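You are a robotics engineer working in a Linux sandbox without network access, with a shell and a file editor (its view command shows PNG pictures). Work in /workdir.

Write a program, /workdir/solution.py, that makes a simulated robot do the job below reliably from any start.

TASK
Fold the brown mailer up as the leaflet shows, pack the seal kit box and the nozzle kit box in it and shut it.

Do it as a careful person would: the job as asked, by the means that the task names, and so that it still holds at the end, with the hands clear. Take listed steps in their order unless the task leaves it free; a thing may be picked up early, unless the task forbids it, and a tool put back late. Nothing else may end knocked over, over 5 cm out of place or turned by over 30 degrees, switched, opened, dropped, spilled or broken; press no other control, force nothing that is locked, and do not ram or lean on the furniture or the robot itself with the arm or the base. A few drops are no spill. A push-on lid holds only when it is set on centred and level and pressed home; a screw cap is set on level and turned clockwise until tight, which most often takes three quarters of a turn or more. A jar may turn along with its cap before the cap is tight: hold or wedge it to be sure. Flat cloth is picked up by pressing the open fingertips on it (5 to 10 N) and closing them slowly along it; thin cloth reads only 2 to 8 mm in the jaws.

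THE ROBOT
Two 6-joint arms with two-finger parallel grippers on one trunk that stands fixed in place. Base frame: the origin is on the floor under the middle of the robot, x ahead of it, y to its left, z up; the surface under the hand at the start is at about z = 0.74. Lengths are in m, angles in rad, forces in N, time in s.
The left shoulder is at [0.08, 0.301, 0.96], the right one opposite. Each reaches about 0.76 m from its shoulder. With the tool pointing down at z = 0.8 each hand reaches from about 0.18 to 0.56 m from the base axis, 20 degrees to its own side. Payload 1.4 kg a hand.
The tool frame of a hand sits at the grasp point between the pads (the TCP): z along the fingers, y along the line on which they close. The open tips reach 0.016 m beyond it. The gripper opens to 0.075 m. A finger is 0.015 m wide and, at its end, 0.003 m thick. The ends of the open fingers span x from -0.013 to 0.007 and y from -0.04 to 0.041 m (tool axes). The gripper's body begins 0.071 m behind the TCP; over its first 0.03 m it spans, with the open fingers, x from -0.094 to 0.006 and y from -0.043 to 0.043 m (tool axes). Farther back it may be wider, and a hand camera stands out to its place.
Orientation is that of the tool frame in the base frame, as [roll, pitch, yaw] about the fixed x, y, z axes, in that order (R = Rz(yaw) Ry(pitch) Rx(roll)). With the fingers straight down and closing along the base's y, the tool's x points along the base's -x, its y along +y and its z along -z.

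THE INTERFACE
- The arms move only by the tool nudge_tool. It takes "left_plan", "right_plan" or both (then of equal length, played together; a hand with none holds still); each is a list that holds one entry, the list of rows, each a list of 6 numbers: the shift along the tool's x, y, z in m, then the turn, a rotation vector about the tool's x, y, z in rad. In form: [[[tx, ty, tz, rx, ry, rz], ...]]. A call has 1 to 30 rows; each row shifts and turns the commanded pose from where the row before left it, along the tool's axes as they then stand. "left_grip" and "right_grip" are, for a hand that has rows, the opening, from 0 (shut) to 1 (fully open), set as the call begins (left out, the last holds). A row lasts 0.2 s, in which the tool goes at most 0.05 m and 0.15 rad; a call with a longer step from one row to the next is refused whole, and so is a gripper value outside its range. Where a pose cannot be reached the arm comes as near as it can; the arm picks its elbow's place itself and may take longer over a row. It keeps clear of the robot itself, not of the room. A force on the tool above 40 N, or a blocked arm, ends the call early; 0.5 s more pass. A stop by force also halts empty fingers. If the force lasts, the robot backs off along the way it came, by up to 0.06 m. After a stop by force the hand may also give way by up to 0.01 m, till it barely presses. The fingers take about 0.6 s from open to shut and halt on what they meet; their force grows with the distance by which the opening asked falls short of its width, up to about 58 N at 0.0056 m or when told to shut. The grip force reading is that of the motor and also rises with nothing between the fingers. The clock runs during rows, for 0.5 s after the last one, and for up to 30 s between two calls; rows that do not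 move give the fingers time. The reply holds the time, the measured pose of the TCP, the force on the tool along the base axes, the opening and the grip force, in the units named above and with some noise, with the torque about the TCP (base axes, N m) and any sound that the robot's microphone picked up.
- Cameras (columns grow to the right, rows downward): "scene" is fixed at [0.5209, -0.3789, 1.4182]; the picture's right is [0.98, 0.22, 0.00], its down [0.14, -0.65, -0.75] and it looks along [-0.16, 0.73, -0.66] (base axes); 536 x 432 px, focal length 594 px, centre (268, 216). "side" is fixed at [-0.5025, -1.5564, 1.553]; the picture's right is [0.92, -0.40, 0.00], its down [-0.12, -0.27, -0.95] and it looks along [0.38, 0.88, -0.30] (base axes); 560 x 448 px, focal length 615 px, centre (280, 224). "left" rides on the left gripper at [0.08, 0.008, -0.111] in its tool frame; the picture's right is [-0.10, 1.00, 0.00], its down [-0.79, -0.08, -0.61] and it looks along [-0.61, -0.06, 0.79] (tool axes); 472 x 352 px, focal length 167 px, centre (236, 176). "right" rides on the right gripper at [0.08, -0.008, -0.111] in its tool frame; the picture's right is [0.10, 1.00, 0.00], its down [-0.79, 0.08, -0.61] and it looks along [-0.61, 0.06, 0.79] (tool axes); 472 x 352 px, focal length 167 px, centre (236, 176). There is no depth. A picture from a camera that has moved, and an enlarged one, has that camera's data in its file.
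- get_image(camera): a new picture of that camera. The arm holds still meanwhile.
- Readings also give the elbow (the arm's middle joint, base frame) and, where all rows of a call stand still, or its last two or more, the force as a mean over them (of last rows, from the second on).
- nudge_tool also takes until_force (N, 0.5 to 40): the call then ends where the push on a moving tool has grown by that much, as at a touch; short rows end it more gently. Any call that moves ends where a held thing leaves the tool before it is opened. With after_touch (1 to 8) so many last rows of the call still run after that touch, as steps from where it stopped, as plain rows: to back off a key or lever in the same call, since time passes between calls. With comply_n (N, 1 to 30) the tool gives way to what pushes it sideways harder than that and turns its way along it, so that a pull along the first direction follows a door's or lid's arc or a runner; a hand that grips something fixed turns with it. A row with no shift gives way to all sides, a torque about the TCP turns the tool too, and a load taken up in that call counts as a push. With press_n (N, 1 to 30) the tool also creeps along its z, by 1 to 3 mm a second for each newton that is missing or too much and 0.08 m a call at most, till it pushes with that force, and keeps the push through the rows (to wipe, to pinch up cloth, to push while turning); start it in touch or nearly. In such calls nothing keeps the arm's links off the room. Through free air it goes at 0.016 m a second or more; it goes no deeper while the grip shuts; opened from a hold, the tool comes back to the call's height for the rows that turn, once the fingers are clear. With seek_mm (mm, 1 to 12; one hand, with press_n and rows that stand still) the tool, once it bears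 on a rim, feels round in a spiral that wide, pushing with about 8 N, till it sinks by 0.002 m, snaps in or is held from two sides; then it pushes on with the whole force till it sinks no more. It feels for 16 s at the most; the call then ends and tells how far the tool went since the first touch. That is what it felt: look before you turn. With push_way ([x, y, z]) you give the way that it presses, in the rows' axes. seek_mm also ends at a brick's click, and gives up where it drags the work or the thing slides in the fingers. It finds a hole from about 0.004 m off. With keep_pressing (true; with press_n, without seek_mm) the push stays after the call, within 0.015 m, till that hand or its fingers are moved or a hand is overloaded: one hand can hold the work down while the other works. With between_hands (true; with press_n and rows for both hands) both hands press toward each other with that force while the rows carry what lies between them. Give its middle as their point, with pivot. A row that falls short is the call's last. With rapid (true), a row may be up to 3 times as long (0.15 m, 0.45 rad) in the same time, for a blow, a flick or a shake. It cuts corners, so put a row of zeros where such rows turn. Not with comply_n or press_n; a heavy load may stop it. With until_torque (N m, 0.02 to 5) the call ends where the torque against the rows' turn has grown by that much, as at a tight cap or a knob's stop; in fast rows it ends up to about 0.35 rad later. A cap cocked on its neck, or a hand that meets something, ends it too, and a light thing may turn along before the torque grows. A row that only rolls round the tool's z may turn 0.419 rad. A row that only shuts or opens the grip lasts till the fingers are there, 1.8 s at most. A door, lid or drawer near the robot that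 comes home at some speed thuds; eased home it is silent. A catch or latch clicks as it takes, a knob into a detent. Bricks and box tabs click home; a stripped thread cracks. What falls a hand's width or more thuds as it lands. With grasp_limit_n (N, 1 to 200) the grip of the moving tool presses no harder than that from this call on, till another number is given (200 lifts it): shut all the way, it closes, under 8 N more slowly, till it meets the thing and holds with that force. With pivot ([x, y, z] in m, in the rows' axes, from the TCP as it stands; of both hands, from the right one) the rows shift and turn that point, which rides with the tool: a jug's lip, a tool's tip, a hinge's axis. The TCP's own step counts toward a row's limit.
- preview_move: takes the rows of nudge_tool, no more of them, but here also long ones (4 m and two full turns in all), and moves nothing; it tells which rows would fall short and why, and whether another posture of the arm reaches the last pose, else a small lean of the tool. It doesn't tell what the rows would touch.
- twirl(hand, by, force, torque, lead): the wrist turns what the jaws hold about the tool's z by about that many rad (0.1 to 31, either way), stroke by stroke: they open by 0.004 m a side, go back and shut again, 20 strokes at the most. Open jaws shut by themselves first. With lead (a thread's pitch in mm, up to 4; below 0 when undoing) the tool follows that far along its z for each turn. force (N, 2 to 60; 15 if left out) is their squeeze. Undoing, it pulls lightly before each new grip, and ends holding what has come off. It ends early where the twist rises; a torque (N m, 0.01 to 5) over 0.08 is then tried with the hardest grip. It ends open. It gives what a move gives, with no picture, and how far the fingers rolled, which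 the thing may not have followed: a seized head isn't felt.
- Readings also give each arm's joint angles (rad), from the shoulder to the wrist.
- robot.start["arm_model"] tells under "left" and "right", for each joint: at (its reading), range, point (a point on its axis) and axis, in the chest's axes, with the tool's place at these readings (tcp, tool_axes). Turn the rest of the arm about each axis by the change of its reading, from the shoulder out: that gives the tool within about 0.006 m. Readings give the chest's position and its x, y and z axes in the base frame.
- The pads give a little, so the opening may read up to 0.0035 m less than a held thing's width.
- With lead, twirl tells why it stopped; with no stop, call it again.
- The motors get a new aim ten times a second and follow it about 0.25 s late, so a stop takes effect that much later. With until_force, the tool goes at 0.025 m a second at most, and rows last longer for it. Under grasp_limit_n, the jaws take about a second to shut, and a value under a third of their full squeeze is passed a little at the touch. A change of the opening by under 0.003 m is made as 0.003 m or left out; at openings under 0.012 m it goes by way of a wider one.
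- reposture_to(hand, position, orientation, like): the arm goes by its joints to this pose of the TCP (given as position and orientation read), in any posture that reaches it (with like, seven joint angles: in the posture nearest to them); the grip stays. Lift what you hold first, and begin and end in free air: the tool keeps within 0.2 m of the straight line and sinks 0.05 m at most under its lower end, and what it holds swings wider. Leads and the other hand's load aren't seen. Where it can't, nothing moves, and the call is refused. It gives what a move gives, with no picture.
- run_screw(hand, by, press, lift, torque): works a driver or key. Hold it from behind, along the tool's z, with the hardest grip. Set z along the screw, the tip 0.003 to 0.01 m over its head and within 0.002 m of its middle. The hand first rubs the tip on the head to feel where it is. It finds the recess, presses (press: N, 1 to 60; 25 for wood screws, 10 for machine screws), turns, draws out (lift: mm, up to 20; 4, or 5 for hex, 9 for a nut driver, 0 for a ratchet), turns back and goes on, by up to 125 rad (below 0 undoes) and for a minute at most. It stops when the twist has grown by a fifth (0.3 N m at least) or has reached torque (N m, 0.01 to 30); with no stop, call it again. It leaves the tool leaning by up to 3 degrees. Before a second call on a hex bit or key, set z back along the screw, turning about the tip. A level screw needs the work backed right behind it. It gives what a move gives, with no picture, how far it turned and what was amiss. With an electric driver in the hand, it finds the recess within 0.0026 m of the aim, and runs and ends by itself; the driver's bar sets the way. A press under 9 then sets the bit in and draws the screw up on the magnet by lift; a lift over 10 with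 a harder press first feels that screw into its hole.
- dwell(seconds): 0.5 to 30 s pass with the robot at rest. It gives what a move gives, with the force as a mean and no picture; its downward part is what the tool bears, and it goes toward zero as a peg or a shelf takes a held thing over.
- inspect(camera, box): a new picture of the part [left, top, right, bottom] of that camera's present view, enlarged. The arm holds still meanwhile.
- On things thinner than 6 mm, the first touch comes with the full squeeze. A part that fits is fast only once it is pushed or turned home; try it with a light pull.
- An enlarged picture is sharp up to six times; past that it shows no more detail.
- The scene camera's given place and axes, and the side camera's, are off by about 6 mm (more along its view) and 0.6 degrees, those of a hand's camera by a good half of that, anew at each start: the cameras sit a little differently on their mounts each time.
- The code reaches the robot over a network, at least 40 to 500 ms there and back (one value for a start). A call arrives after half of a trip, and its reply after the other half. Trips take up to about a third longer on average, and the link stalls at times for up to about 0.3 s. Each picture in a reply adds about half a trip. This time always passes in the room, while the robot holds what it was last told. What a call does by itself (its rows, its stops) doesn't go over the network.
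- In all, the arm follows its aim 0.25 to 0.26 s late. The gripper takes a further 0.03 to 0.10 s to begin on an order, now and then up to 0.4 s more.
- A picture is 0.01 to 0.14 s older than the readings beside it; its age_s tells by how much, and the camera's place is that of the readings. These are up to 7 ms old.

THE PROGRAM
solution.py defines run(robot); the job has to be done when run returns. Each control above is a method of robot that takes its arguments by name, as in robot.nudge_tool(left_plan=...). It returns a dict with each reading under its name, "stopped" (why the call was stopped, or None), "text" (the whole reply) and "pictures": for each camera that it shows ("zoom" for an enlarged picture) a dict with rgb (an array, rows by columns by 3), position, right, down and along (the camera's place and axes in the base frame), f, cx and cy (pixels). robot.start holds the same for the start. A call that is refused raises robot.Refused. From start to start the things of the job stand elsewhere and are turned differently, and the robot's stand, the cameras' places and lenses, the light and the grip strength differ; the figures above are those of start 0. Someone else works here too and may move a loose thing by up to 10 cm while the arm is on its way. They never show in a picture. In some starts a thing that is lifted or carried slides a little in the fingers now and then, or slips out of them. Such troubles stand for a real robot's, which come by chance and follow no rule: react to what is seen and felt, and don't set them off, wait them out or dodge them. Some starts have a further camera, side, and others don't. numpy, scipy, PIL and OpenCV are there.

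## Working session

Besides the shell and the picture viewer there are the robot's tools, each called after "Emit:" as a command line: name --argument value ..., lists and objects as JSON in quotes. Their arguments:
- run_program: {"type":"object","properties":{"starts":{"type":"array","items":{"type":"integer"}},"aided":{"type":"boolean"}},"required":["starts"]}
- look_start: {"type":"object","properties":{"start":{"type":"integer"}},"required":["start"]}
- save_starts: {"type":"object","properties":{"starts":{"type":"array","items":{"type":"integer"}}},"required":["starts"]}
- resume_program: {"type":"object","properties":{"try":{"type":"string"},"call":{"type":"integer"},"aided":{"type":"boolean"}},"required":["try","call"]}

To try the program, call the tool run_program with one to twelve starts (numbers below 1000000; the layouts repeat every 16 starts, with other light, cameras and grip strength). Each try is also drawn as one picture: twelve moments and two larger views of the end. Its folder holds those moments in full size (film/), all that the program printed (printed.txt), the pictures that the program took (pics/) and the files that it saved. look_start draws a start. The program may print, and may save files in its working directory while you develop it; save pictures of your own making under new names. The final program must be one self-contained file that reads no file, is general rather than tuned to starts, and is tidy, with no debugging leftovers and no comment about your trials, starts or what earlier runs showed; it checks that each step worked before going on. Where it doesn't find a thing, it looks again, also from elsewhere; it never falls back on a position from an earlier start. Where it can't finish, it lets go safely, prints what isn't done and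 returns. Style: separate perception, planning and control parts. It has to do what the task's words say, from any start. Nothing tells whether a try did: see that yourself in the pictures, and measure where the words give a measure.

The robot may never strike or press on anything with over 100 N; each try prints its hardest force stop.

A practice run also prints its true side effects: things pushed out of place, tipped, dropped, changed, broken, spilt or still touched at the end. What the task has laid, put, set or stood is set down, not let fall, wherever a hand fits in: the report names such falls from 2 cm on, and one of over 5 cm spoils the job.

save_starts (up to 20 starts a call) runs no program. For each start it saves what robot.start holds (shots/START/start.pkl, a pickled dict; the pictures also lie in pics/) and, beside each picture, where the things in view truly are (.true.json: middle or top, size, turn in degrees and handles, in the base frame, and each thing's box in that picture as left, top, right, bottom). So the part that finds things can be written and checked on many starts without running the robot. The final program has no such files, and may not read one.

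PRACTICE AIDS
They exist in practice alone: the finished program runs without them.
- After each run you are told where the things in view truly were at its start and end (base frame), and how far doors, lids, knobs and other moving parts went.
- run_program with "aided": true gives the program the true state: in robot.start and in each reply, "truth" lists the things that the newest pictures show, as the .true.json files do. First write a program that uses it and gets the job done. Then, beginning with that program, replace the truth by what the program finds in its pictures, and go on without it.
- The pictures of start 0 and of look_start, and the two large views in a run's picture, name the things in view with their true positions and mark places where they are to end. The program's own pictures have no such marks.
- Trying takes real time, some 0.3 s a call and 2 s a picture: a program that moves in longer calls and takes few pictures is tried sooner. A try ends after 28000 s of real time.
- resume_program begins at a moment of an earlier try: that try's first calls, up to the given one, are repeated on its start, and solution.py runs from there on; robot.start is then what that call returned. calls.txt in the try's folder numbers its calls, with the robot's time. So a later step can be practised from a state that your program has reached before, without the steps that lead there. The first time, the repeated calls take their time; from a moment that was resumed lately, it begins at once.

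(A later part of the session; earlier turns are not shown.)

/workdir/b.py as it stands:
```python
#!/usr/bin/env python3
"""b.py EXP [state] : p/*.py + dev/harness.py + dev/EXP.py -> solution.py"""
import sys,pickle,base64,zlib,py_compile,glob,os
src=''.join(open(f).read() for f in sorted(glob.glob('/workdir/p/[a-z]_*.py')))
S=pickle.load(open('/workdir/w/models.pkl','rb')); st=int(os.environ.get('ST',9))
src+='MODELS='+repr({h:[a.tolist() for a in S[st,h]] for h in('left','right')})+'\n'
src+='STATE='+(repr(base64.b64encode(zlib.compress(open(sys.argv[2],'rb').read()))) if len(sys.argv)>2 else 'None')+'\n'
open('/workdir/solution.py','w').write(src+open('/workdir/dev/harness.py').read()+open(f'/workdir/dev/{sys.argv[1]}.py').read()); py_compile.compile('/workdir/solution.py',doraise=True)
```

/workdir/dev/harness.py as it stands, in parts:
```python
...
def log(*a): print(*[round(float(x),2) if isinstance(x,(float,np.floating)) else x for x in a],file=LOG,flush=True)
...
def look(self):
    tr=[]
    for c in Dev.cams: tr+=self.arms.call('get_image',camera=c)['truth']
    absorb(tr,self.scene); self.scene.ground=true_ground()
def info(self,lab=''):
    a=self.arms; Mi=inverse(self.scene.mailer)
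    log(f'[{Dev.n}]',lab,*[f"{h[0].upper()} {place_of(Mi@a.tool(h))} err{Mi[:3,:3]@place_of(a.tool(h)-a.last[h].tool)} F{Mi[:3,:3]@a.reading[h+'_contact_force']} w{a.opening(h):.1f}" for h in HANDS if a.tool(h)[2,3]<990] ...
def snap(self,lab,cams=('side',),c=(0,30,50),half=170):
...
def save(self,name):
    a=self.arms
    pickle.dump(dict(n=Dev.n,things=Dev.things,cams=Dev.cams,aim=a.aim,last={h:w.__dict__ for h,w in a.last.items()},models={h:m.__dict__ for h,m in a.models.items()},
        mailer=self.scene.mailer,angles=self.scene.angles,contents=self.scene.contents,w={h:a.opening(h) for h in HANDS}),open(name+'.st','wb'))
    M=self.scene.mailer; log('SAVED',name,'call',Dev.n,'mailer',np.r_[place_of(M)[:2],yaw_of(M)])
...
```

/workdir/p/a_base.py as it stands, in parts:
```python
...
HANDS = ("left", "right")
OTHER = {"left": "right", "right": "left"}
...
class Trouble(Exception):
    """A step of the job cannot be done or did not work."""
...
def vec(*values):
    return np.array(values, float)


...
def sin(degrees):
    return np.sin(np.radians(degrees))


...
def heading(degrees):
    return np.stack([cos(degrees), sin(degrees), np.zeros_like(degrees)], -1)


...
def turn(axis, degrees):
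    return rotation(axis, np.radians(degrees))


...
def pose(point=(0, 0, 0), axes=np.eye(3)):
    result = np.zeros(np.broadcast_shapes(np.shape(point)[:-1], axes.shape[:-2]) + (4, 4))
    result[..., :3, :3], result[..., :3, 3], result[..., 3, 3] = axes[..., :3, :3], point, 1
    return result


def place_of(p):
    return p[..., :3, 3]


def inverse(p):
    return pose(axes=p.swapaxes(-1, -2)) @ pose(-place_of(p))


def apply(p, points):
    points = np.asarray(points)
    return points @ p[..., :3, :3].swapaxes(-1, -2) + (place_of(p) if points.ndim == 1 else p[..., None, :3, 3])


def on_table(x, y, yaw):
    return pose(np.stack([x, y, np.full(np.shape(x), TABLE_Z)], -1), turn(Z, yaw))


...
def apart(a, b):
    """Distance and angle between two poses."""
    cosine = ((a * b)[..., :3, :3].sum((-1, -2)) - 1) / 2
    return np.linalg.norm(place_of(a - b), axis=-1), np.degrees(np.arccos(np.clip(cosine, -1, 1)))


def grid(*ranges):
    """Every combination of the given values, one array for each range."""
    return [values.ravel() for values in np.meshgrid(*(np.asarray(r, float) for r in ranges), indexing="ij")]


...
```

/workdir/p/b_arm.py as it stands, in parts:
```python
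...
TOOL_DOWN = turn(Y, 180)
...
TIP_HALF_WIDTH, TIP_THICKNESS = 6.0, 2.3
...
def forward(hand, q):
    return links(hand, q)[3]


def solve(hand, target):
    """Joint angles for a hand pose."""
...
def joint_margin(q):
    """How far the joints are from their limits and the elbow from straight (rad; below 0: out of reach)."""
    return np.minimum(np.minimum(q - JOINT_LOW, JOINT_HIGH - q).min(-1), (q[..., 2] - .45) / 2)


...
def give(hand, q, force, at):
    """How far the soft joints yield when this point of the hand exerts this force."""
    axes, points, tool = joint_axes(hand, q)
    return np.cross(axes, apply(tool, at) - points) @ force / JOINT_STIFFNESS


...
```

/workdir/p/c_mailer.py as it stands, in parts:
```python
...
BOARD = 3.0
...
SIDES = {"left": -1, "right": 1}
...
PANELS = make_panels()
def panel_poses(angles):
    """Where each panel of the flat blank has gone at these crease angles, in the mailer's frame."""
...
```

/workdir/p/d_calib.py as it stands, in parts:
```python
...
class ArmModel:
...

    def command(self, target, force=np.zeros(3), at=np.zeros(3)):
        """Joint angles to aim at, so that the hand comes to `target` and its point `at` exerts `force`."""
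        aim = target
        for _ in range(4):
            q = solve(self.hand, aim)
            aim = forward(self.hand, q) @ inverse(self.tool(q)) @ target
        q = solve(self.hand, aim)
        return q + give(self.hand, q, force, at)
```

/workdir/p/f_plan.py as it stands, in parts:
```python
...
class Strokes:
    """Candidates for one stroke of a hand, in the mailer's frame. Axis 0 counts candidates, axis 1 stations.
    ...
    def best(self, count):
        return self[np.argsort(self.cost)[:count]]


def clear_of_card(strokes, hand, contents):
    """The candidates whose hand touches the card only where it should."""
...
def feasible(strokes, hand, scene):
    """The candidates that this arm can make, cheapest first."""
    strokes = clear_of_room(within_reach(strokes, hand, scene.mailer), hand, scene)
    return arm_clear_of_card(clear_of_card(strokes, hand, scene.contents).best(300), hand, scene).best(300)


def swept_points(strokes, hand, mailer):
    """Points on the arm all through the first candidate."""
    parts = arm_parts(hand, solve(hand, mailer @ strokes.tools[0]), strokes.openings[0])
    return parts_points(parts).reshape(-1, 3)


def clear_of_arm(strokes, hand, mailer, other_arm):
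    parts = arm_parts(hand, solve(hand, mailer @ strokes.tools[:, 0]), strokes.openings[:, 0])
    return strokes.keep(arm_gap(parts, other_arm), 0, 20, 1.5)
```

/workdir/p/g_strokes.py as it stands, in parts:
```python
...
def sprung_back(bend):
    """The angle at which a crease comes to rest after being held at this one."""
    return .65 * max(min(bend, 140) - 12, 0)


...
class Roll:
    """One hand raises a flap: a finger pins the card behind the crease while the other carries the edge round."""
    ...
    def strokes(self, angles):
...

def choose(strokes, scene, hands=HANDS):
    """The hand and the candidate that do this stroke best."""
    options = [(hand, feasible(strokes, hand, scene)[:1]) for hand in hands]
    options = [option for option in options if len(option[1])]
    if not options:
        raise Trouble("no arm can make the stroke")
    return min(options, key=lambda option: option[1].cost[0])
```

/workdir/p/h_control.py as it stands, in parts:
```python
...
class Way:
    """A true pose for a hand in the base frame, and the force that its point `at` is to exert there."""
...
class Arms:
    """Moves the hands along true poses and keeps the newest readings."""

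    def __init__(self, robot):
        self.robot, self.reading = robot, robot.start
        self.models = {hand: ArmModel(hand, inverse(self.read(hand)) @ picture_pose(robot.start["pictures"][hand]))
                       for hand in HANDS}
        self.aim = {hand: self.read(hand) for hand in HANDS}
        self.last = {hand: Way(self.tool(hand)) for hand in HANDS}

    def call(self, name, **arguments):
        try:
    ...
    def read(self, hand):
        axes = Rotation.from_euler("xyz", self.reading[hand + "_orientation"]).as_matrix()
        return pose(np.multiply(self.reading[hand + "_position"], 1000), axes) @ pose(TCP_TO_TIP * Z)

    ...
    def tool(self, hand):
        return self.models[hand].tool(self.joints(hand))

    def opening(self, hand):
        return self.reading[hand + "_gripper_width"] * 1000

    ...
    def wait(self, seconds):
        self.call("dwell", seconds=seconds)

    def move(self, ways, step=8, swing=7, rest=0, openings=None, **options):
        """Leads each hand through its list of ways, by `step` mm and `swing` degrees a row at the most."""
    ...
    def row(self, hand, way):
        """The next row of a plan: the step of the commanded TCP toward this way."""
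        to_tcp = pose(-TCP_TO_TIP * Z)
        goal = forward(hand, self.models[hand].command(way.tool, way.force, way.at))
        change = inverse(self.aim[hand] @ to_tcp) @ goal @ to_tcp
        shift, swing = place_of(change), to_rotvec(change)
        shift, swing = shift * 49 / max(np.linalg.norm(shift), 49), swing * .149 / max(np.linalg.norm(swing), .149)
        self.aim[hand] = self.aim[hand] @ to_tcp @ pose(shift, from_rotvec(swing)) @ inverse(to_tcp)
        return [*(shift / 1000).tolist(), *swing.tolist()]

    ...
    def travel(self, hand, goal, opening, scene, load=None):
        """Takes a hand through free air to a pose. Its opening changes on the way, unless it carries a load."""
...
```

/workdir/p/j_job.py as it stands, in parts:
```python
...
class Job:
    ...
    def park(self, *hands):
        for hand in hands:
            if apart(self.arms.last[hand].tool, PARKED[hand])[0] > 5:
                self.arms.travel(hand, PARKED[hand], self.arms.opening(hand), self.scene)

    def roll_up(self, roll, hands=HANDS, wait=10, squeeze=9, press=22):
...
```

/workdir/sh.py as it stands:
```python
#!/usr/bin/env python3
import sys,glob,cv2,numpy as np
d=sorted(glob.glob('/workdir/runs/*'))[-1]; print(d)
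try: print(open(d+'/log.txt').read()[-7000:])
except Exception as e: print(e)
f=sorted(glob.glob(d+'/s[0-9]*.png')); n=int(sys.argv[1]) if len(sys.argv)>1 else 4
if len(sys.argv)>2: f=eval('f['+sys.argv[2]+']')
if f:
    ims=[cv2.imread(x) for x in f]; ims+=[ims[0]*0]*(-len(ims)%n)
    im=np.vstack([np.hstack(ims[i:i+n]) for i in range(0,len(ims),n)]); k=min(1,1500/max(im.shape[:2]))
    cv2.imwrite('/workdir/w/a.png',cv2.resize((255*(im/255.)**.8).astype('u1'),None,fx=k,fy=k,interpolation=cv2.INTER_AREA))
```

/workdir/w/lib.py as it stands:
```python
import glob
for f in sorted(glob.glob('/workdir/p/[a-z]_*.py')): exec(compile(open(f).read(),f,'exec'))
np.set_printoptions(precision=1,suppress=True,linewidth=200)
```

View /workdir/w/a.png

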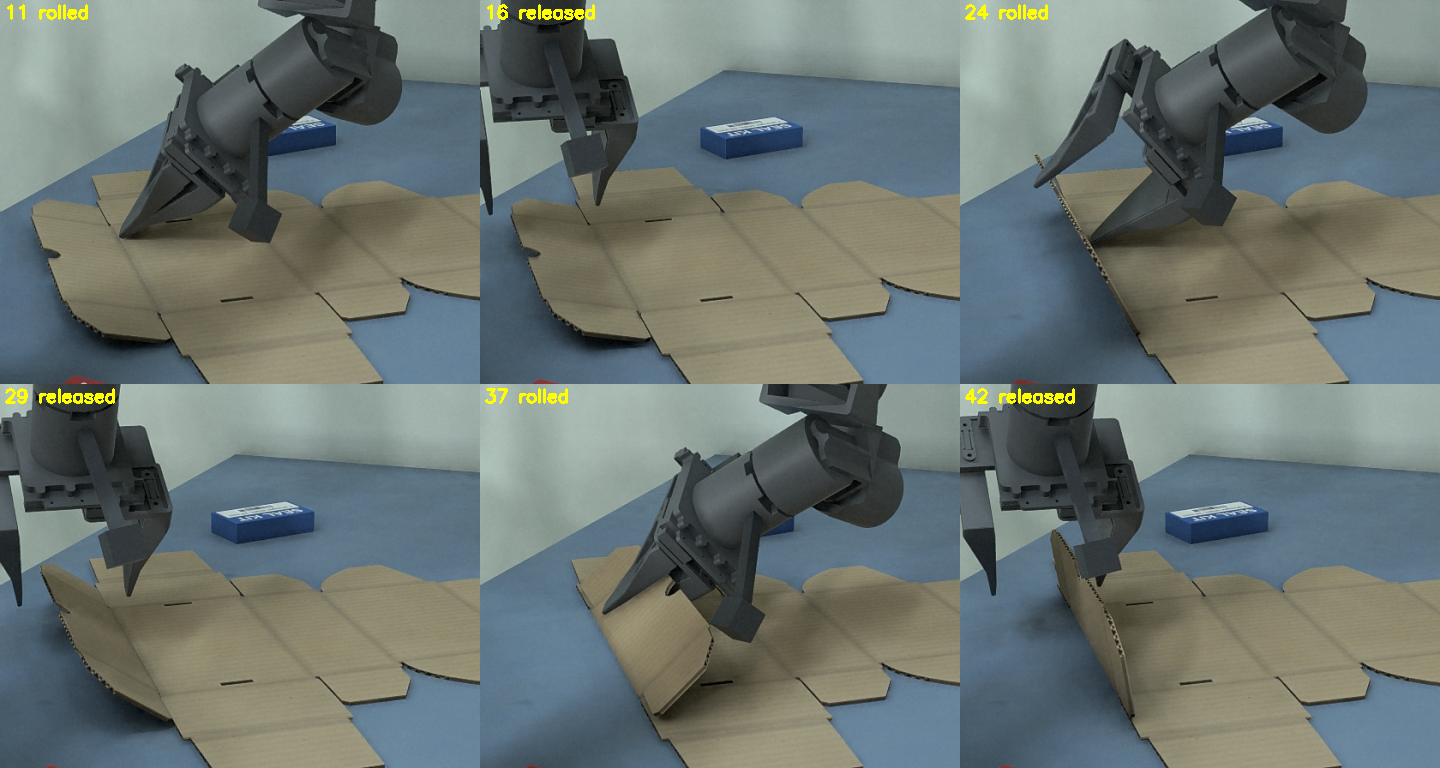

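```bash
cd /workdir
cat > dev/e1.py <<'EOF'
def main(j):
    j.park('left','right'); j.look()
    for k in range(3):
        a=j.scene.angles['back']
        held=('floor','back','left outer','right outer','left back ear','right back ear')
        if k==2: held+=('lid','left wing','right wing'); j.save('back2')
        r=Roll('back',59.7,(-104,-100,-96,96,100,104),a,(40,52,50)[k],held)
        s=r.strokes(j.scene.angles)
        for h in HANDS:
            c=clear_of_card(s,h,j.scene.contents).best(4); log(h,c.notes,c.cost)
        j.roll_up(r)
        if 'DRY' in globals(): j.scene.angles['back']=[16,40,83][k]
    j.save('back3')
EOF
./b.py e1 && ./dry.py
```

```text
left {'spot': array([-104.,  104.,  104., -104.]), 'flip': array([ 1., -1.,  1., -1.]), 'pitch': array([ 5.,  5., -5., -5.])} [0.7 0.7 0.9 0.9]
right {'spot': array([-104.,  104.,  104., -104.]), 'flip': array([ 1., -1.,  1., -1.]), 'pitch': array([ 5.,  5., -5., -5.])} [0.7 0.7 0.9 0.9]
roll back right {'spot': 104.0, 'flip': 1.0, 'pitch': -5.0} [0.9] behind 10.8 to 49.42
left {'spot': array([-104.,  104.,  104., -104.]), 'flip': array([ 1., -1., -1.,  1.]), 'pitch': array([ 5.,  5., 10., 10.])} [1.6 1.6 2.2 2.2]
right {'spot': array([-104.,  104.,  104., -104.]), 'flip': array([ 1., -1., -1.,  1.]), 'pitch': array([ 5.,  5., 10., 10.])} [1.6 1.6 2.2 2.2]
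roll back right {'spot': 104.0, 'flip': -1.0, 'pitch': 5.0} [2.3] behind 13.11 to 78.66
SAVED back2 call 30 mailer [389.1 -88.1 -98.8]
left {'spot': array([], dtype=float64), 'flip': array([], dtype=float64), 'pitch': array([], dtype=float64)} []
right {'spot': array([], dtype=float64), 'flip': array([], dtype=float64), 'pitch': array([], dtype=float64)} []
ABORT no arm can make the stroke
took 2.0
```

Emit:
run_program --starts '[9]' --aided true

```text
start 9: the program ran to its end; ended at 48 s after 24 calls; force stops 0; side effects: spares mailer left back ear is still touched; spares mailer left side is still touched; picture: runs/025_start9/film.png
truly, at the start (base frame, m): brown mailer middle [0.389, -0.088, 0.741], turned -99.0 degrees; seal kit box middle [0.572, 0.161, 0.75], turned -174.0 degrees; brown mailer inside top [0.393, -0.089, 0.743], turned -99.0 degrees; nozzle kit box middle [0.255, -0.316, 0.75], turned -52.0 degrees; brown mailer right wall top middle [0.365, -0.241, 0.741], turned to -0.0 degrees (shut 90.0, open 0.0); brown mailer right inner wall middle [0.36, -0.275, 0.741], turned to -0.0 degrees (shut 90.0, open 0.0); brown mailer right front ear middle [0.292, -0.182, 0.741], turned to -0.0 degrees (shut 90.0, open 0.0); brown mailer right outer wall middle [0.371, -0.207, 0.741], turned to -0.0 degrees (shut 90.0, open 0.0); brown mailer right back ear middle [0.453, -0.207, 0.741], turned to 0.0 degrees (shut 90.0, open 0.0); brown mailer front wall middle [0.308, -0.075, 0.741], turned to 0.0 degrees (shut 90.0, open 0.0); inlet valve middle [0.182, -0.37, 0.753], turned -135.0 degrees; inlet valve middle [0.224, -0.412, 0.753], turned -110.0 degrees; brown mailer back wall middle [0.471, -0.101, 0.741], turned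 to -0.0 degrees (shut 90.0, open 0.0); inlet valve middle [0.267, -0.455, 0.753], turned -85.0 degrees; brown mailer right lid wing middle [0.536, -0.213, 0.741], turned to 0.0 degrees (shut 90.0, open 0.0); brown mailer left front ear middle [0.325, 0.031, 0.741], turned to -0.0 degrees (shut 90.0, open 0.0)
truly, at the end (base frame, m): brown mailer middle [0.388, -0.086, 0.745], turned -101.0 degrees; seal kit box middle [0.572, 0.161, 0.75], turned -174.0 degrees; brown mailer inside top [0.392, -0.087, 0.746], turned -101.0 degrees; nozzle kit box middle [0.255, -0.316, 0.75], turned -52.0 degrees; brown mailer left back ear middle [0.471, 0.007, 0.776], turned to 6.0 degrees (shut 90.0, open 0.0); brown mailer left outer wall middle [0.412, 0.032, 0.745], turned to 0.0 degrees (shut 90.0, open 0.0); brown mailer left lid wing middle [0.508, -0.008, 0.848], turned to -1.2 degrees (shut 90.0, open 0.0); brown mailer left wall top middle [0.419, 0.066, 0.745], turned to 0.2 degrees (shut 90.0, open 0.0); brown mailer back wall middle [0.452, -0.099, 0.776], turned to 60.3 degrees (shut 90.0, open 0.0); brown mailer left inner wall middle [0.425, 0.099, 0.745], turned to -0.0 degrees (shut 90.0, open 0.0); brown mailer lid middle [0.488, -0.106, 0.849], turned to -0.4 degrees (shut 90.0, open 0.0); brown mailer left front ear middle [0.33, 0.036, 0.742], turned to 0.6 degrees (shut 90.0, open 0.0); brown mailer front wall middle [0.307, -0.07, 0.742], turned to 3.3 degrees (shut 90.0, open 0.0); brown mailer tuck flap middle [0.522, -0.113, 0.918], turned to -0.0 degrees (shut 90.0, open 0.0); brown mailer right back ear middle [0.43, -0.204, 0.775], turned to 1.3 degrees (shut 90.0, open 0.0); brown mailer right lid wing middle [0.468, -0.204, 0.849], turned to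 0.0 degrees (shut 90.0, open 0.0)
truly, parts that move: brown mailer right wall top turns from 90 (shut) to 0 (open) degrees: -0 at the start, -0 to 0.3 on the way, 0.3 at the end; brown mailer right inner wall turns from 90 (shut) to 0 (open) degrees: -0 at the start, -0 to -0 on the way, -0 at the end; brown mailer right front ear turns from 90 (shut) to 0 (open) degrees: -0 at the start, -0 to 1.5 on the way, 1.3 at the end; brown mailer right outer wall turns from 90 (shut) to 0 (open) degrees: -0 at the start, -0 to 1.7 on the way, 0 at the end; brown mailer right back ear turns from 90 (shut) to 0 (open) degrees: 0 at the start, 0 to 14.1 on the way, 1.3 at the end; brown mailer front wall turns from 90 (shut) to 0 (open) degrees: 0 at the start, 0 to 3.4 on the way, 3.3 at the end; brown mailer back wall turns from 90 (shut) to 0 (open) degrees: -0 at the start, -0 to 60.3 on the way, 60.3 at the end; brown mailer right lid wing turns from 90 (shut) to 0 (open) degrees: 0 at the start, 0 to 0 on the way, 0 at the end
```

```bash
cd /workdir && ./sh.py 3 | grep -v "^left {\|^right {"
```

```text
/workdir/runs/025_start9
roll back right {'spot': 104.0, 'flip': 1.0, 'pitch': -5.0} [0.9] behind 10.8 to 49.42
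[8] pinched R [108.5  77.5   0.1] err[-1.5  1.6 -2. ] F[-0.2 -2.3 20.7] w67.9
[10] rolled R [111.3  67.4  18.7] err[ 1.4  1.3 -6.3] F[ 1.5  2.6 19.1] w55.4
       dM=[-0.5 -1.3 -0.5] tilt=2 rbe=13 ro=2 back=38 rfe=1
[15] released R [108.7  86.9  30.8] err[0.9 0.8 2.3] F[ 1.4 -3.7 -0.6] w75.0
       dM=[ 0. -0.  0.] tilt=0 rbe=1 back=14 rfe=1
roll back right {'spot': -104.0, 'flip': 1.0, 'pitch': 15.0} [2.4] behind 12.5 to 75.69
[21] pinched R [-105.1   74.9    1. ] err[ 4.6  0.6 -3.5] F[ 0.5 -0.3 20.4] w65.8
   ! 22 stopped in row 19 (right hand): the arm was blocked; the commanded pose is now the measured one
ABORT a move ended early: stopped in row 19 (right hand): the arm was blocked; the commanded pose is now the measured one
[22] abort R [-107.4   71.6   34.1] err[0. 0. 0.] F[-1.9  1.8 -0.5] w55.6
       dM=[-1.4  2.3 -0.5] tilt=3 lbe=6 lw=-1 back=60 front=3 rbe=1
took 50.5
```

View /workdir/w/a.png

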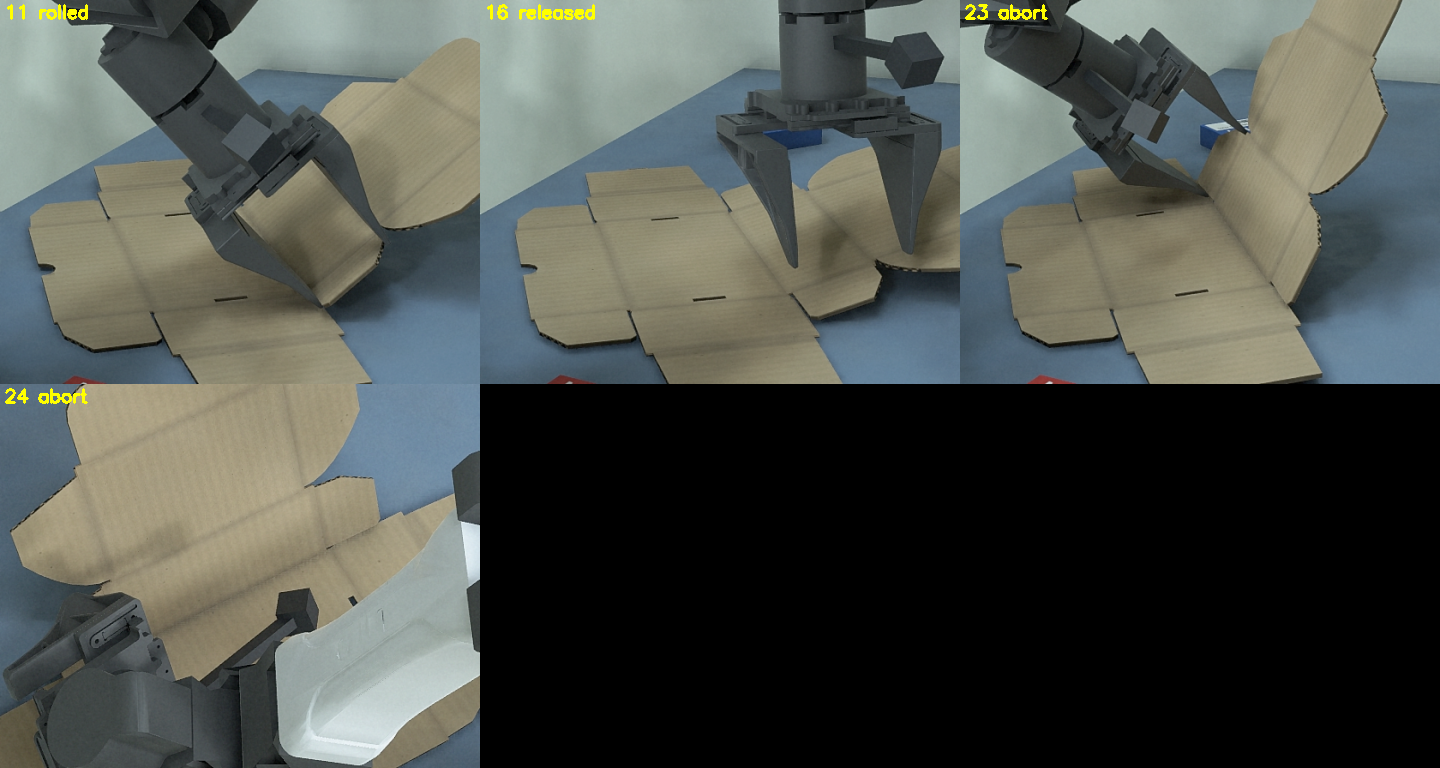

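```bash
cd /workdir && cat > /tmp/t.py <<'EOF'
exec(open('/workdir/w/lib.py').read())
M=on_table(389,-88,-99)
for flap,L,a,roll,n in [('front',63.1,0,50,(-60,-1,30)),('front',63.1,15,50,(-40,-1,30)),('front',63.1,35,50,(-60,-1,35)),('back',59.7,0,40,(104,1,-5)),('back',59.7,14,52,(-104,1,15))]:
    r=Roll(flap,L,(),a,roll,()); T,pin=r.tool(dict(zip(('spot','flip','pitch'),map(float,n))),roll,r.opening(roll)); q=solve('right',M@T); d=give('right',q,-22*Z,pin)
    t=pose(-16*Z); print(flap,d*100,apart(forward('right',q+d)@t,M@T@t),joint_margin(q+d),q)
EOF
python3 /tmp/t.py; grep -c . runs/025_start9/calls.txt; sed -n 22,23p runs/025_start9/calls.txt | cut -c1-300; grep -h -i "blocked" runs/0*/log.txt | head
```

```text
front [  0.   10.2   3.6 -20.9  22.2  -6. ] (np.float64(89.66915988267522), np.float64(14.502381707473825)) 0.3609141145101332 [ 0.5  1.1  1.1  1.3  0.6 -0.9]
front [  0.    9.8   3.2 -22.7  21.2  -6.1] (np.float64(87.82517840831656), np.float64(14.797473722502579)) 0.385260231627055 [ 0.4  1.1  1.2  1.3  0.7 -0.9]
front [  0.   10.3   3.6 -19.8  24.8  -6.4] (np.float64(93.21195094418373), np.float64(15.629739004435251)) 0.3642742977075538 [ 0.4  1.2  1.1  1.2  0.6 -0.9]
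back [  0.    9.2   5.3  15.  -19.    5.9] (np.float64(97.66279258541672), np.float64(19.221983632700034)) 0.7001521461898155 [ 0.6  0.6  2.3 -0.2  2.1 -1. ]
back [  0.   12.6   7.3  25.  -17.8   7.6] (np.float64(147.38149394768993), np.float64(26.05836568552453)) 0.767892652880159 [ 0.9  0.8  1.9 -0.4  2.1 -0.9]
24
22 48.1 s nudge_tool
23 48.2 s inspect
   ! 22 stopped in row 19 (right hand): the arm was blocked; the commanded pose is now the measured one
ABORT a move ended early: stopped in row 19 (right hand): the arm was blocked; the commanded pose is now the measured one
```

```bash
cd /workdir
python3 - <<'EOF'
s=open('/workdir/p/h_control.py').read()
s=s.replace('''        goal = forward(hand, self.models[hand].command(way.tool, way.force, way.at))
''','''        q = self.models[hand].command(way.tool)
        lead = give(hand, q, way.force, way.at)
        goal = forward(hand, q + lead / max(1, *np.divide(apart(forward(hand, q), forward(hand, q + lead)), self.MOST_LEAD)))
''').replace('''    """Moves the hands along true poses and keeps the newest readings."""
''','''    """Moves the hands along true poses and keeps the newest readings."""
    MOST_LEAD = (95, 18)    # a command farther ahead of the hand than this counts as a blocked arm
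''')
open('/workdir/p/h_control.py','w').write(s)
s=open('/workdir/p/d_calib.py').read()
s=s[:s.index('    def command(')]+'''    def command(self, target):
        """The joint readings at which the hand is truly at this pose."""
        aim = target
        for _ in range(4):
            q = solve(self.hand, aim)
            aim = forward(self.hand, q) @ inverse(self.tool(q)) @ target
        return solve(self.hand, aim)


'''
open('/workdir/p/d_calib.py','w').write(s)
s=open('/workdir/p/g_strokes.py').read()
s=s.replace('''def choose(strokes''','''@lru_cache
def attitudes(most_lean=60):
    """Hand orientations all round, leaning up to so far from straight down, with their leans."""
    rows = [(lean, toward, roll) for lean in np.arange(0, most_lean + 1, 10.0)
            for toward in np.linspace(0, 360, max(1, round(28 * sin(lean))), endpoint=False) for roll in range(0, 360, 15)]
    lean, toward, roll = np.array(rows).T
    return turn(heading(toward + 90), lean) @ turn(Z, roll) @ TOOL_DOWN, lean


def crease_moment(flap, angle, rest):
    """What it takes to hold a crease at this angle, in N mm."""
    panel = PANELS[flap]
    length = np.ptp(panel.outline[np.abs((panel.outline - panel.hinge) @ panel.outward) < 2] @ panel.axis[:2])
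    return .022 * length * max(0, min(angle, 140) - max(rest, sprung_back(angle)))


def tip_against(axes, point, normal):
    """Hand poses with these axes at which the shut fingertips touch a face at `point`, from the side of its `normal`."""
    local = np.einsum("...ij,...i->...j", axes[..., :3, :3], normal)
    corner = -np.clip(local * 8, -1, 1) * (TIP_HALF_WIDTH, TIP_THICKNESS, 0)
    return pose(point, axes) @ pose(-corner)


@dataclass
class Sweep:
    """The shut fingertips push a flap round its crease while the other hand holds the card down."""
    flap: str
    spots: tuple            # where to push, as points of the flat blank
    start: float
    end: float
    follows: tuple          # by what part of the flap's angle the hand may turn along
    side: int = -1          # -1 to push the flap's outer face, 1 the inner
    most_lean: float = 60

    def contact(self, angles, spot, angle):
        """The point pushed and the normal of the face there."""
        place = panel_poses({**angles, self.flap: angle})[self.flap]
        return apply(place, np.concatenate([spot, spot[..., :1] * 0 + BOARD / 2 * (1 + self.side)], -1)), self.side * place[:3, 2]

    def tool(self, notes, angles, angle, gap=0.0):
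        point, normal = self.contact(angles, notes["spot"], angle)
        axis = panel_poses(angles)[self.flap][:3, :3] @ PANELS[self.flap].axis
        return tip_against(turn(axis, notes["follow"] * (angle - self.start)) @ notes["axes"], point + gap * normal, normal)

    def force(self, notes, angles, angle):
        panel = PANELS[self.flap]
        lever = (notes["spot"] - panel.hinge) @ panel.outward
        return -crease_moment(self.flap, angle, self.start) / lever * self.contact(angles, notes["spot"], angle)[1]

    def strokes(self, angles):
        axes, lean = attitudes(self.most_lean)
        which, spot, follow = grid(range(len(axes)), range(len(self.spots)), self.follows)
        notes = {"axes": axes[which.astype(int)], "spot": vec(*self.spots)[spot.astype(int)], "follow": follow}
        stations = [(self.start, 8)] + [(angle, 0) for angle in np.linspace(self.start, self.end, 5)]
        tools = np.stack([self.tool(notes, angles, *station) for station in stations], 1)
        return Strokes(tools, 0, [{**angles, self.flap: angle} for angle, _ in stations],
                       (1 + tools[:, :, 2, 2]).mean(1) + .2 * spot, touched=(self.flap,), notes=notes)


def pins(spots, states, opening=50.0):
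    """Ways to hold the card down with both fingertips. Each spot is a place, with a cost for holding there."""
    which, toward, pitch = grid(range(len(spots)), range(0, 360, 15), (-30, -15, 0, 15, 30, 42))
    x, y, cost = vec(*spots)[which.astype(int)].T
    at = np.outer(TIP_HALF_WIDTH * np.sign(pitch), X)
    tools = pose(np.c_[x, y, x * 0 + BOARD]) @ turn(Z, toward) @ TOOL_DOWN @ turn(Y, -pitch) @ pose(-at)
    return Strokes(np.repeat(tools[:, None], len(states), 1), opening, states, cost + (pitch / 45) ** 2,
                   touched=("floor",) + tuple(f"{side} {name}" for side in SIDES for name in ("outer", "top", "inner")), notes={"at": at})


def choose_pair(strokes, holds, scene):
    """The hand and candidate for a stroke, and the candidate for the other hand to hold the card meanwhile."""
    best, least = None, np.inf
    for hand in HANDS:
        options = feasible(strokes, hand, scene)
        holders = feasible(holds, OTHER[hand], scene) if len(options) else []
        log('   options', hand, len(options), options.cost[:1], len(holders))
        for number in np.unique(np.geomspace(1, len(options), 14).astype(int) - 1) if len(holders) else ():
            option = options[number:number + 1]
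            if option.cost[0] + holders.cost[0] < least:
                hold = clear_of_arm(holders, OTHER[hand], scene.mailer, swept_points(option, hand, scene.mailer)).best(1)
                if len(hold) and option.cost[0] + hold.cost[0] < least:
                    best, least = (hand, option, hold), option.cost[0] + hold.cost[0]
    if best is None:
        raise Trouble("the arms cannot make the stroke together")
    return best


def choose(strokes''')
open('/workdir/p/g_strokes.py','w').write(s)
s=open('/workdir/p/j_job.py').read()
s=s.rstrip()+'''

    def hold_down(self, hand, hold, press=14):
        tool, at = self.scene.mailer @ hold.tools[0, 0], hold.notes["at"][0]
        self.arms.travel(hand, pose(10 * Z) @ tool, hold.openings[0, 0], self.scene)
        self.arms.move({hand: [Way(tool, at=at), Way(tool, -press * Z, at)]}, step=5)

    def let_go(self, hand):
        tool = self.arms.last[hand].tool
        self.arms.move({hand: [Way(tool), Way(pose(10 * Z) @ tool)]})

    def sweep(self, sweep, spots, wait=10, beyond=10, watch=0):
        arms, mailer, angles = self.arms, self.scene.mailer, dict(self.scene.angles)
        strokes = sweep.strokes(angles)
        hand, stroke, hold = choose_pair(strokes, pins(spots, strokes.states[1::2]), self.scene)
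        notes = {name: values[0] for name, values in stroke.notes.items()}
        log('sweep', sweep.flap, hand, notes['spot'], notes['follow'], 'z', notes['axes'][:3, 2], 'x', notes['axes'][:3, 0], stroke.cost, 'hold', place_of(hold.tools[0, 0]), hold.tools[0, 0, :3, 0], hold.cost)

        def way(angle, gap=0.0):
            return Way(mailer @ sweep.tool(notes, angles, angle, gap), mailer[:3, :3] @ sweep.force(notes, angles, angle))

        self.park(*HANDS)
        self.hold_down(OTHER[hand], hold)
        arms.travel(hand, way(sweep.start, 8).tool, 0, self.scene)
        self.info('ready')
        path = np.linspace(sweep.start, sweep.end + beyond, 13)
        for part in np.array_split(path, watch or 1):
            arms.move({hand: [way(angle) for angle in part]}, step=5)
            if watch: self.snap(f'{part[-1]:.0f}')
        arms.wait(wait)
        self.snap('held')
        arms.move({hand: [Way(way(angle).tool) for angle in np.linspace(sweep.end, sprung_back(sweep.end), 4)] + [Way(way(sprung_back(sweep.end), 8).tool)]}, step=5)
        self.look()
        self.snap('released')
        self.let_go(OTHER[hand])


'''
open('/workdir/p/j_job.py','w').write(s)
EOF
cat > dev/e2.py <<'EOF'
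def main(j):
    spots=[(x,y,0) for x in(-50,0,50) for y in(-10,20)]+[(-120,0,.3),(-170,0,.5)]
    j.sweep(Sweep('left front ear',((-123,-66),),0,-50,(0,.5),side=1),[(x,y,0) for x in(0,50,110) for y in(-10,20)],wait=5,beyond=0,watch=3)
    j.sweep(Sweep('right front ear',((120,-66),(120,-74)),0,140,(0,.35,.7)),spots,watch=3)
    j.save('ear')
EOF
./b.py e2 runs/024_start9/front.st && ./dry.py
```

```text
   options left 240 [0.2] 300
   options right 37 [1.3] 86
sweep left front ear left [-123.  -66.] 0.5 z [ 0.3 -0.2 -0.9] x [-0.  -1.   0.2] [0.2] hold [110. -10.   3.] [ 0.9 -0.5 -0. ] [0.]
   options left 0 [] 0
   options right 81 [0.6] 279
sweep right front ear right [120. -66.] 0.0 z [-0.8 -0.2 -0.5] x [ 0.3 -1.   0. ] [0.6] hold [-50. -10.   3.] [ 0.9 -0.5 -0. ] [0.]
SAVED ear call 92 mailer [411.3 -89.  -99.3]
took 7.13
```

Emit:
resume_program --try "runs/024_start9" --call 42 --aided true

```text
start 9: the program ran to its end; ended at 191 s after 50 calls; force stops 0; side effects: none; picture: runs/026_start9/film.png
truly, at the start (base frame, m): brown mailer middle [0.389, -0.088, 0.741], turned -99.0 degrees; seal kit box middle [0.572, 0.161, 0.75], turned -174.0 degrees; brown mailer inside top [0.393, -0.089, 0.743], turned -99.0 degrees; nozzle kit box middle [0.255, -0.316, 0.75], turned -52.0 degrees; brown mailer right wall top middle [0.365, -0.241, 0.741], turned to -0.0 degrees (shut 90.0, open 0.0); brown mailer right inner wall middle [0.36, -0.275, 0.741], turned to -0.0 degrees (shut 90.0, open 0.0); brown mailer right front ear middle [0.292, -0.182, 0.741], turned to -0.0 degrees (shut 90.0, open 0.0); brown mailer right outer wall middle [0.371, -0.207, 0.741], turned to -0.0 degrees (shut 90.0, open 0.0); brown mailer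 right back ear middle [0.453, -0.207, 0.741], turned to 0.0 degrees (shut 90.0, open 0.0); brown mailer front wall middle [0.308, -0.075, 0.741], turned to 0.0 degrees (shut 90.0, open 0.0); inlet valve middle [0.182, -0.37, 0.753], turned -135.0 degrees; inlet valve middle [0.224, -0.412, 0.753], turned -110.0 degrees; brown mailer back wall middle [0.471, -0.101, 0.741], turned to -0.0 degrees (shut 90.0, open 0.0); inlet valve middle [0.267, -0.455, 0.753], turned -85.0 degrees; brown mailer right lid wing middle [0.536, -0.213, 0.741], turned to 0.0 degrees (shut 90.0, open 0.0); brown mailer left front ear middle [0.325, 0.031, 0.741], turned to -0.0 degrees (shut 90.0, open 0.0)
truly, at the end (base frame, m): brown mailer middle [0.411, -0.089, 0.742], turned -99.0 degrees; seal kit box middle [0.572, 0.161, 0.75], turned -174.0 degrees; brown mailer inside top [0.415, -0.09, 0.743], turned -99.0 degrees; nozzle kit box middle [0.255, -0.316, 0.75], turned -52.0 degrees; brown mailer right front ear middle [0.36, -0.167, 0.777], turned to 90.6 degrees (shut 90.0, open 0.0); brown mailer right outer wall middle [0.392, -0.208, 0.742], turned to 0.0 degrees (shut 90.0, open 0.0); brown mailer right wall top middle [0.386, -0.242, 0.742], turned to 0.4 degrees (shut 90.0, open 0.0); brown mailer left outer wall middle [0.43, 0.029, 0.742], turned to 0.1 degrees (shut 90.0, open 0.0); brown mailer front wall middle [0.351, -0.08, 0.771], turned to 73.6 degrees (shut 90.0, open 0.0); brown mailer left front ear middle [0.365, 0.027, 0.769], turned to -10.2 degrees (shut 90.0, open 0.0); brown mailer right inner wall middle [0.381, -0.276, 0.742], turned to -0.1 degrees (shut 90.0, open 0.0); brown mailer right back ear middle [0.474, -0.208, 0.742], turned to 0.2 degrees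 (shut 90.0, open 0.0); brown mailer left wall top middle [0.436, 0.064, 0.742], turned to -0.1 degrees (shut 90.0, open 0.0); brown mailer left back ear middle [0.509, 0.004, 0.742], turned to 0.3 degrees (shut 90.0, open 0.0); brown mailer back wall middle [0.493, -0.102, 0.742], turned to 0.0 degrees (shut 90.0, open 0.0); brown mailer left inner wall middle [0.441, 0.097, 0.742], turned to -0.1 degrees (shut 90.0, open 0.0)
truly, parts that move: brown mailer right wall top turns from 90 (shut) to 0 (open) degrees: -0 at the start, -0.1 to 0.4 on the way, 0.4 at the end; brown mailer right inner wall turns from 90 (shut) to 0 (open) degrees: -0 at the start, -0.1 to -0 on the way, -0.1 at the end; brown mailer right front ear turns from 90 (shut) to 0 (open) degrees: -0 at the start, -5.4 to 151.9 on the way, 90.6 at the end; brown mailer right outer wall turns from 90 (shut) to 0 (open) degrees: -0 at the start, -0 to 0.6 on the way, 0 at the end; brown mailer right back ear turns from 90 (shut) to 0 (open) degrees: 0 at the start, 0 to 0.3 on the way, 0.2 at the end; brown mailer front wall turns from 90 (shut) to 0 (open) degrees: 0 at the start, 0 to 137.5 on the way, 73.6 at the end; brown mailer back wall turns from 90 (shut) to 0 (open) degrees: -0 at the start, -0 to 0.1 on the way, 0 at the end; brown mailer right lid wing turns from 90 (shut) to 0 (open) degrees: 0 at the start, 0 to 0.2 on the way, 0.2 at the end
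```

```bash
cd /workdir && ./sh.py 4 | grep -v "options"
```

```text
/workdir/runs/026_start9
sweep left front ear left [-123.  -66.] 0.5 z [ 0.3 -0.2 -0.9] x [-0.  -1.   0.2] [0.2] hold [110. -10.   3.] [ 0.9 -0.5 -0. ] [0.]
[53] ready L [-124.3  -40.    14.2] err[-2.7 -1.6 -2.2] F[-2.  -4.7  0.1] w0.0 R [109.7  -8.7   2.2] err[-0.3  1.3 -0.8] F[-0.1 -0.9 12.8] w49.8
[54] -17 L [-123.3  -53.5    9.3] err[ 0.4  3.9 -3.5] F[ 1.4  3.8 -0.1] w0.0 R [109.7  -8.7   2.2] err[-0.3  1.3 -0.8] F[ 0.2 -0.3 13.2] w49.8
       dM=[ 0.  -0.2  0.1] tilt=0 lfe=-10 front=76
[56] -33 L [-120.8  -61.3    9.6] err[ 0.3  6.7 -1.3] F[ 1.   8.7 -1.6] w0.0 R [109.8  -8.7   2.2] err[-0.2  1.3 -0.8] F[-0.3 -0.4 13.8] w49.8
       dM=[ 0.  -0.2  0.1] tilt=0 lfe=-19 front=72
[58] -50 L [-117.4  -63.     8.7] err[-2.7 14.1 -0.9] F[-0.9  2.9  0.5] w0.0 R [109.9  -8.7   2.2] err[-0.1  1.3 -0.8] F[ 0.  -0.7 12.8] w49.8
       dM=[ 0.1 -0.3  0.2] tilt=0 lfe=-23 front=72
[60] held L [-117.4  -63.9    8.7] err[-2.6 13.1 -0.9] F[-0.3  2.7 -0.6] w0.0 R [109.8  -8.7   2.2] err[-0.2  1.3 -0.8] F[ 0.2 -1.4 12.4] w49.8
       dM=[ 0.1 -0.3  0.2] tilt=0 lfe=-23 front=72
[64] released L [-121.8  -37.7   16.9] err[-0.1 -0.1  0.5] F[-1.4 -7.7  0.8] w0.0 R [109.8  -8.8   2.2] err[-0.2  1.3 -0.8] F[-0.3 -0.4 14. ] w49.8
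       dM=[ 0. -0.  0.] tilt=0 lfe=-10 front=72
sweep right front ear right [120. -66.] 0.0 z [-0.8 -0.4 -0.5] x [ 0.6 -0.8 -0.2] [0.7] hold [-50. -10.   3.] [ 0.9 -0.5 -0. ] [0.]
[79] ready L [-54.2 -11.3  -0.4] err[-4.2 -1.3 -3.4] F[ 0.2  0.5 12.7] w49.9 R [131.7 -73.9  17.2] err[ 8.8 -3.1  4.4] F[ 6.   2.7 -0.8] w0.0
[80] 50 L [-54.2 -11.3  -0.4] err[-4.2 -1.3 -3.4] F[-0.  -1.1 13.8] w49.9 R [116.2 -31.7  24.8] err[3.5 3.5 4.4] F[ 2.6 -2.5 -0.3] w0.0
       dM=[0.1 0.  0. ] tilt=0 rfe=50 front=80 lfe=-10
[82] 100 L [-54.1 -11.4  -0.4] err[-4.1 -1.4 -3.4] F[-1.2 -0.5 13.2] w49.9 R [ 85.5 -28.1  23.1] err[ 0.8 -1.5  0.2] F[ 2.3 -1.3  0.3] w0.0
       dM=[0.1 0.  0. ] tilt=0 rfe=96 front=79 lfe=-10
[84] 150 L [-54.  -11.4  -0.4] err[-4.  -1.4 -3.4] F[-0.9 -1.3 12.6] w49.9 R [ 54.7 -36.   18.3] err[ 2.2 -3.5 -2.3] F[ 1.3  3.3 -0.4] w0.0
       dM=[0.1 0.  0. ] tilt=0 rfe=151 front=74 lfe=-10
[86] held L [-54.  -11.4  -0.4] err[-4.  -1.4 -3.4] F[-2.2 -1.2 13.5] w49.9 R [ 54.4 -36.2  18.4] err[ 1.9 -3.7 -2.2] F[ 1.9  0.8 -1. ] w0.0
       dM=[0.1 0.  0. ] tilt=0 rfe=152 front=74 lfe=-10
[90] released L [-54.1 -11.4  -0.4] err[-4.  -1.4 -3.4] F[-0.6 -0.9 13.6] w49.9 R [100.2 -25.4  24.3] err[-2.5  2.3  1.7] F[-0.9 -3.1  1.1] w0.0
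       dM=[-0. -0.  0.] tilt=0 rfe=91 front=74 lfe=-10
SAVED ear call 92 mailer [411.  -89.1 -99.1]
took 85.56
```

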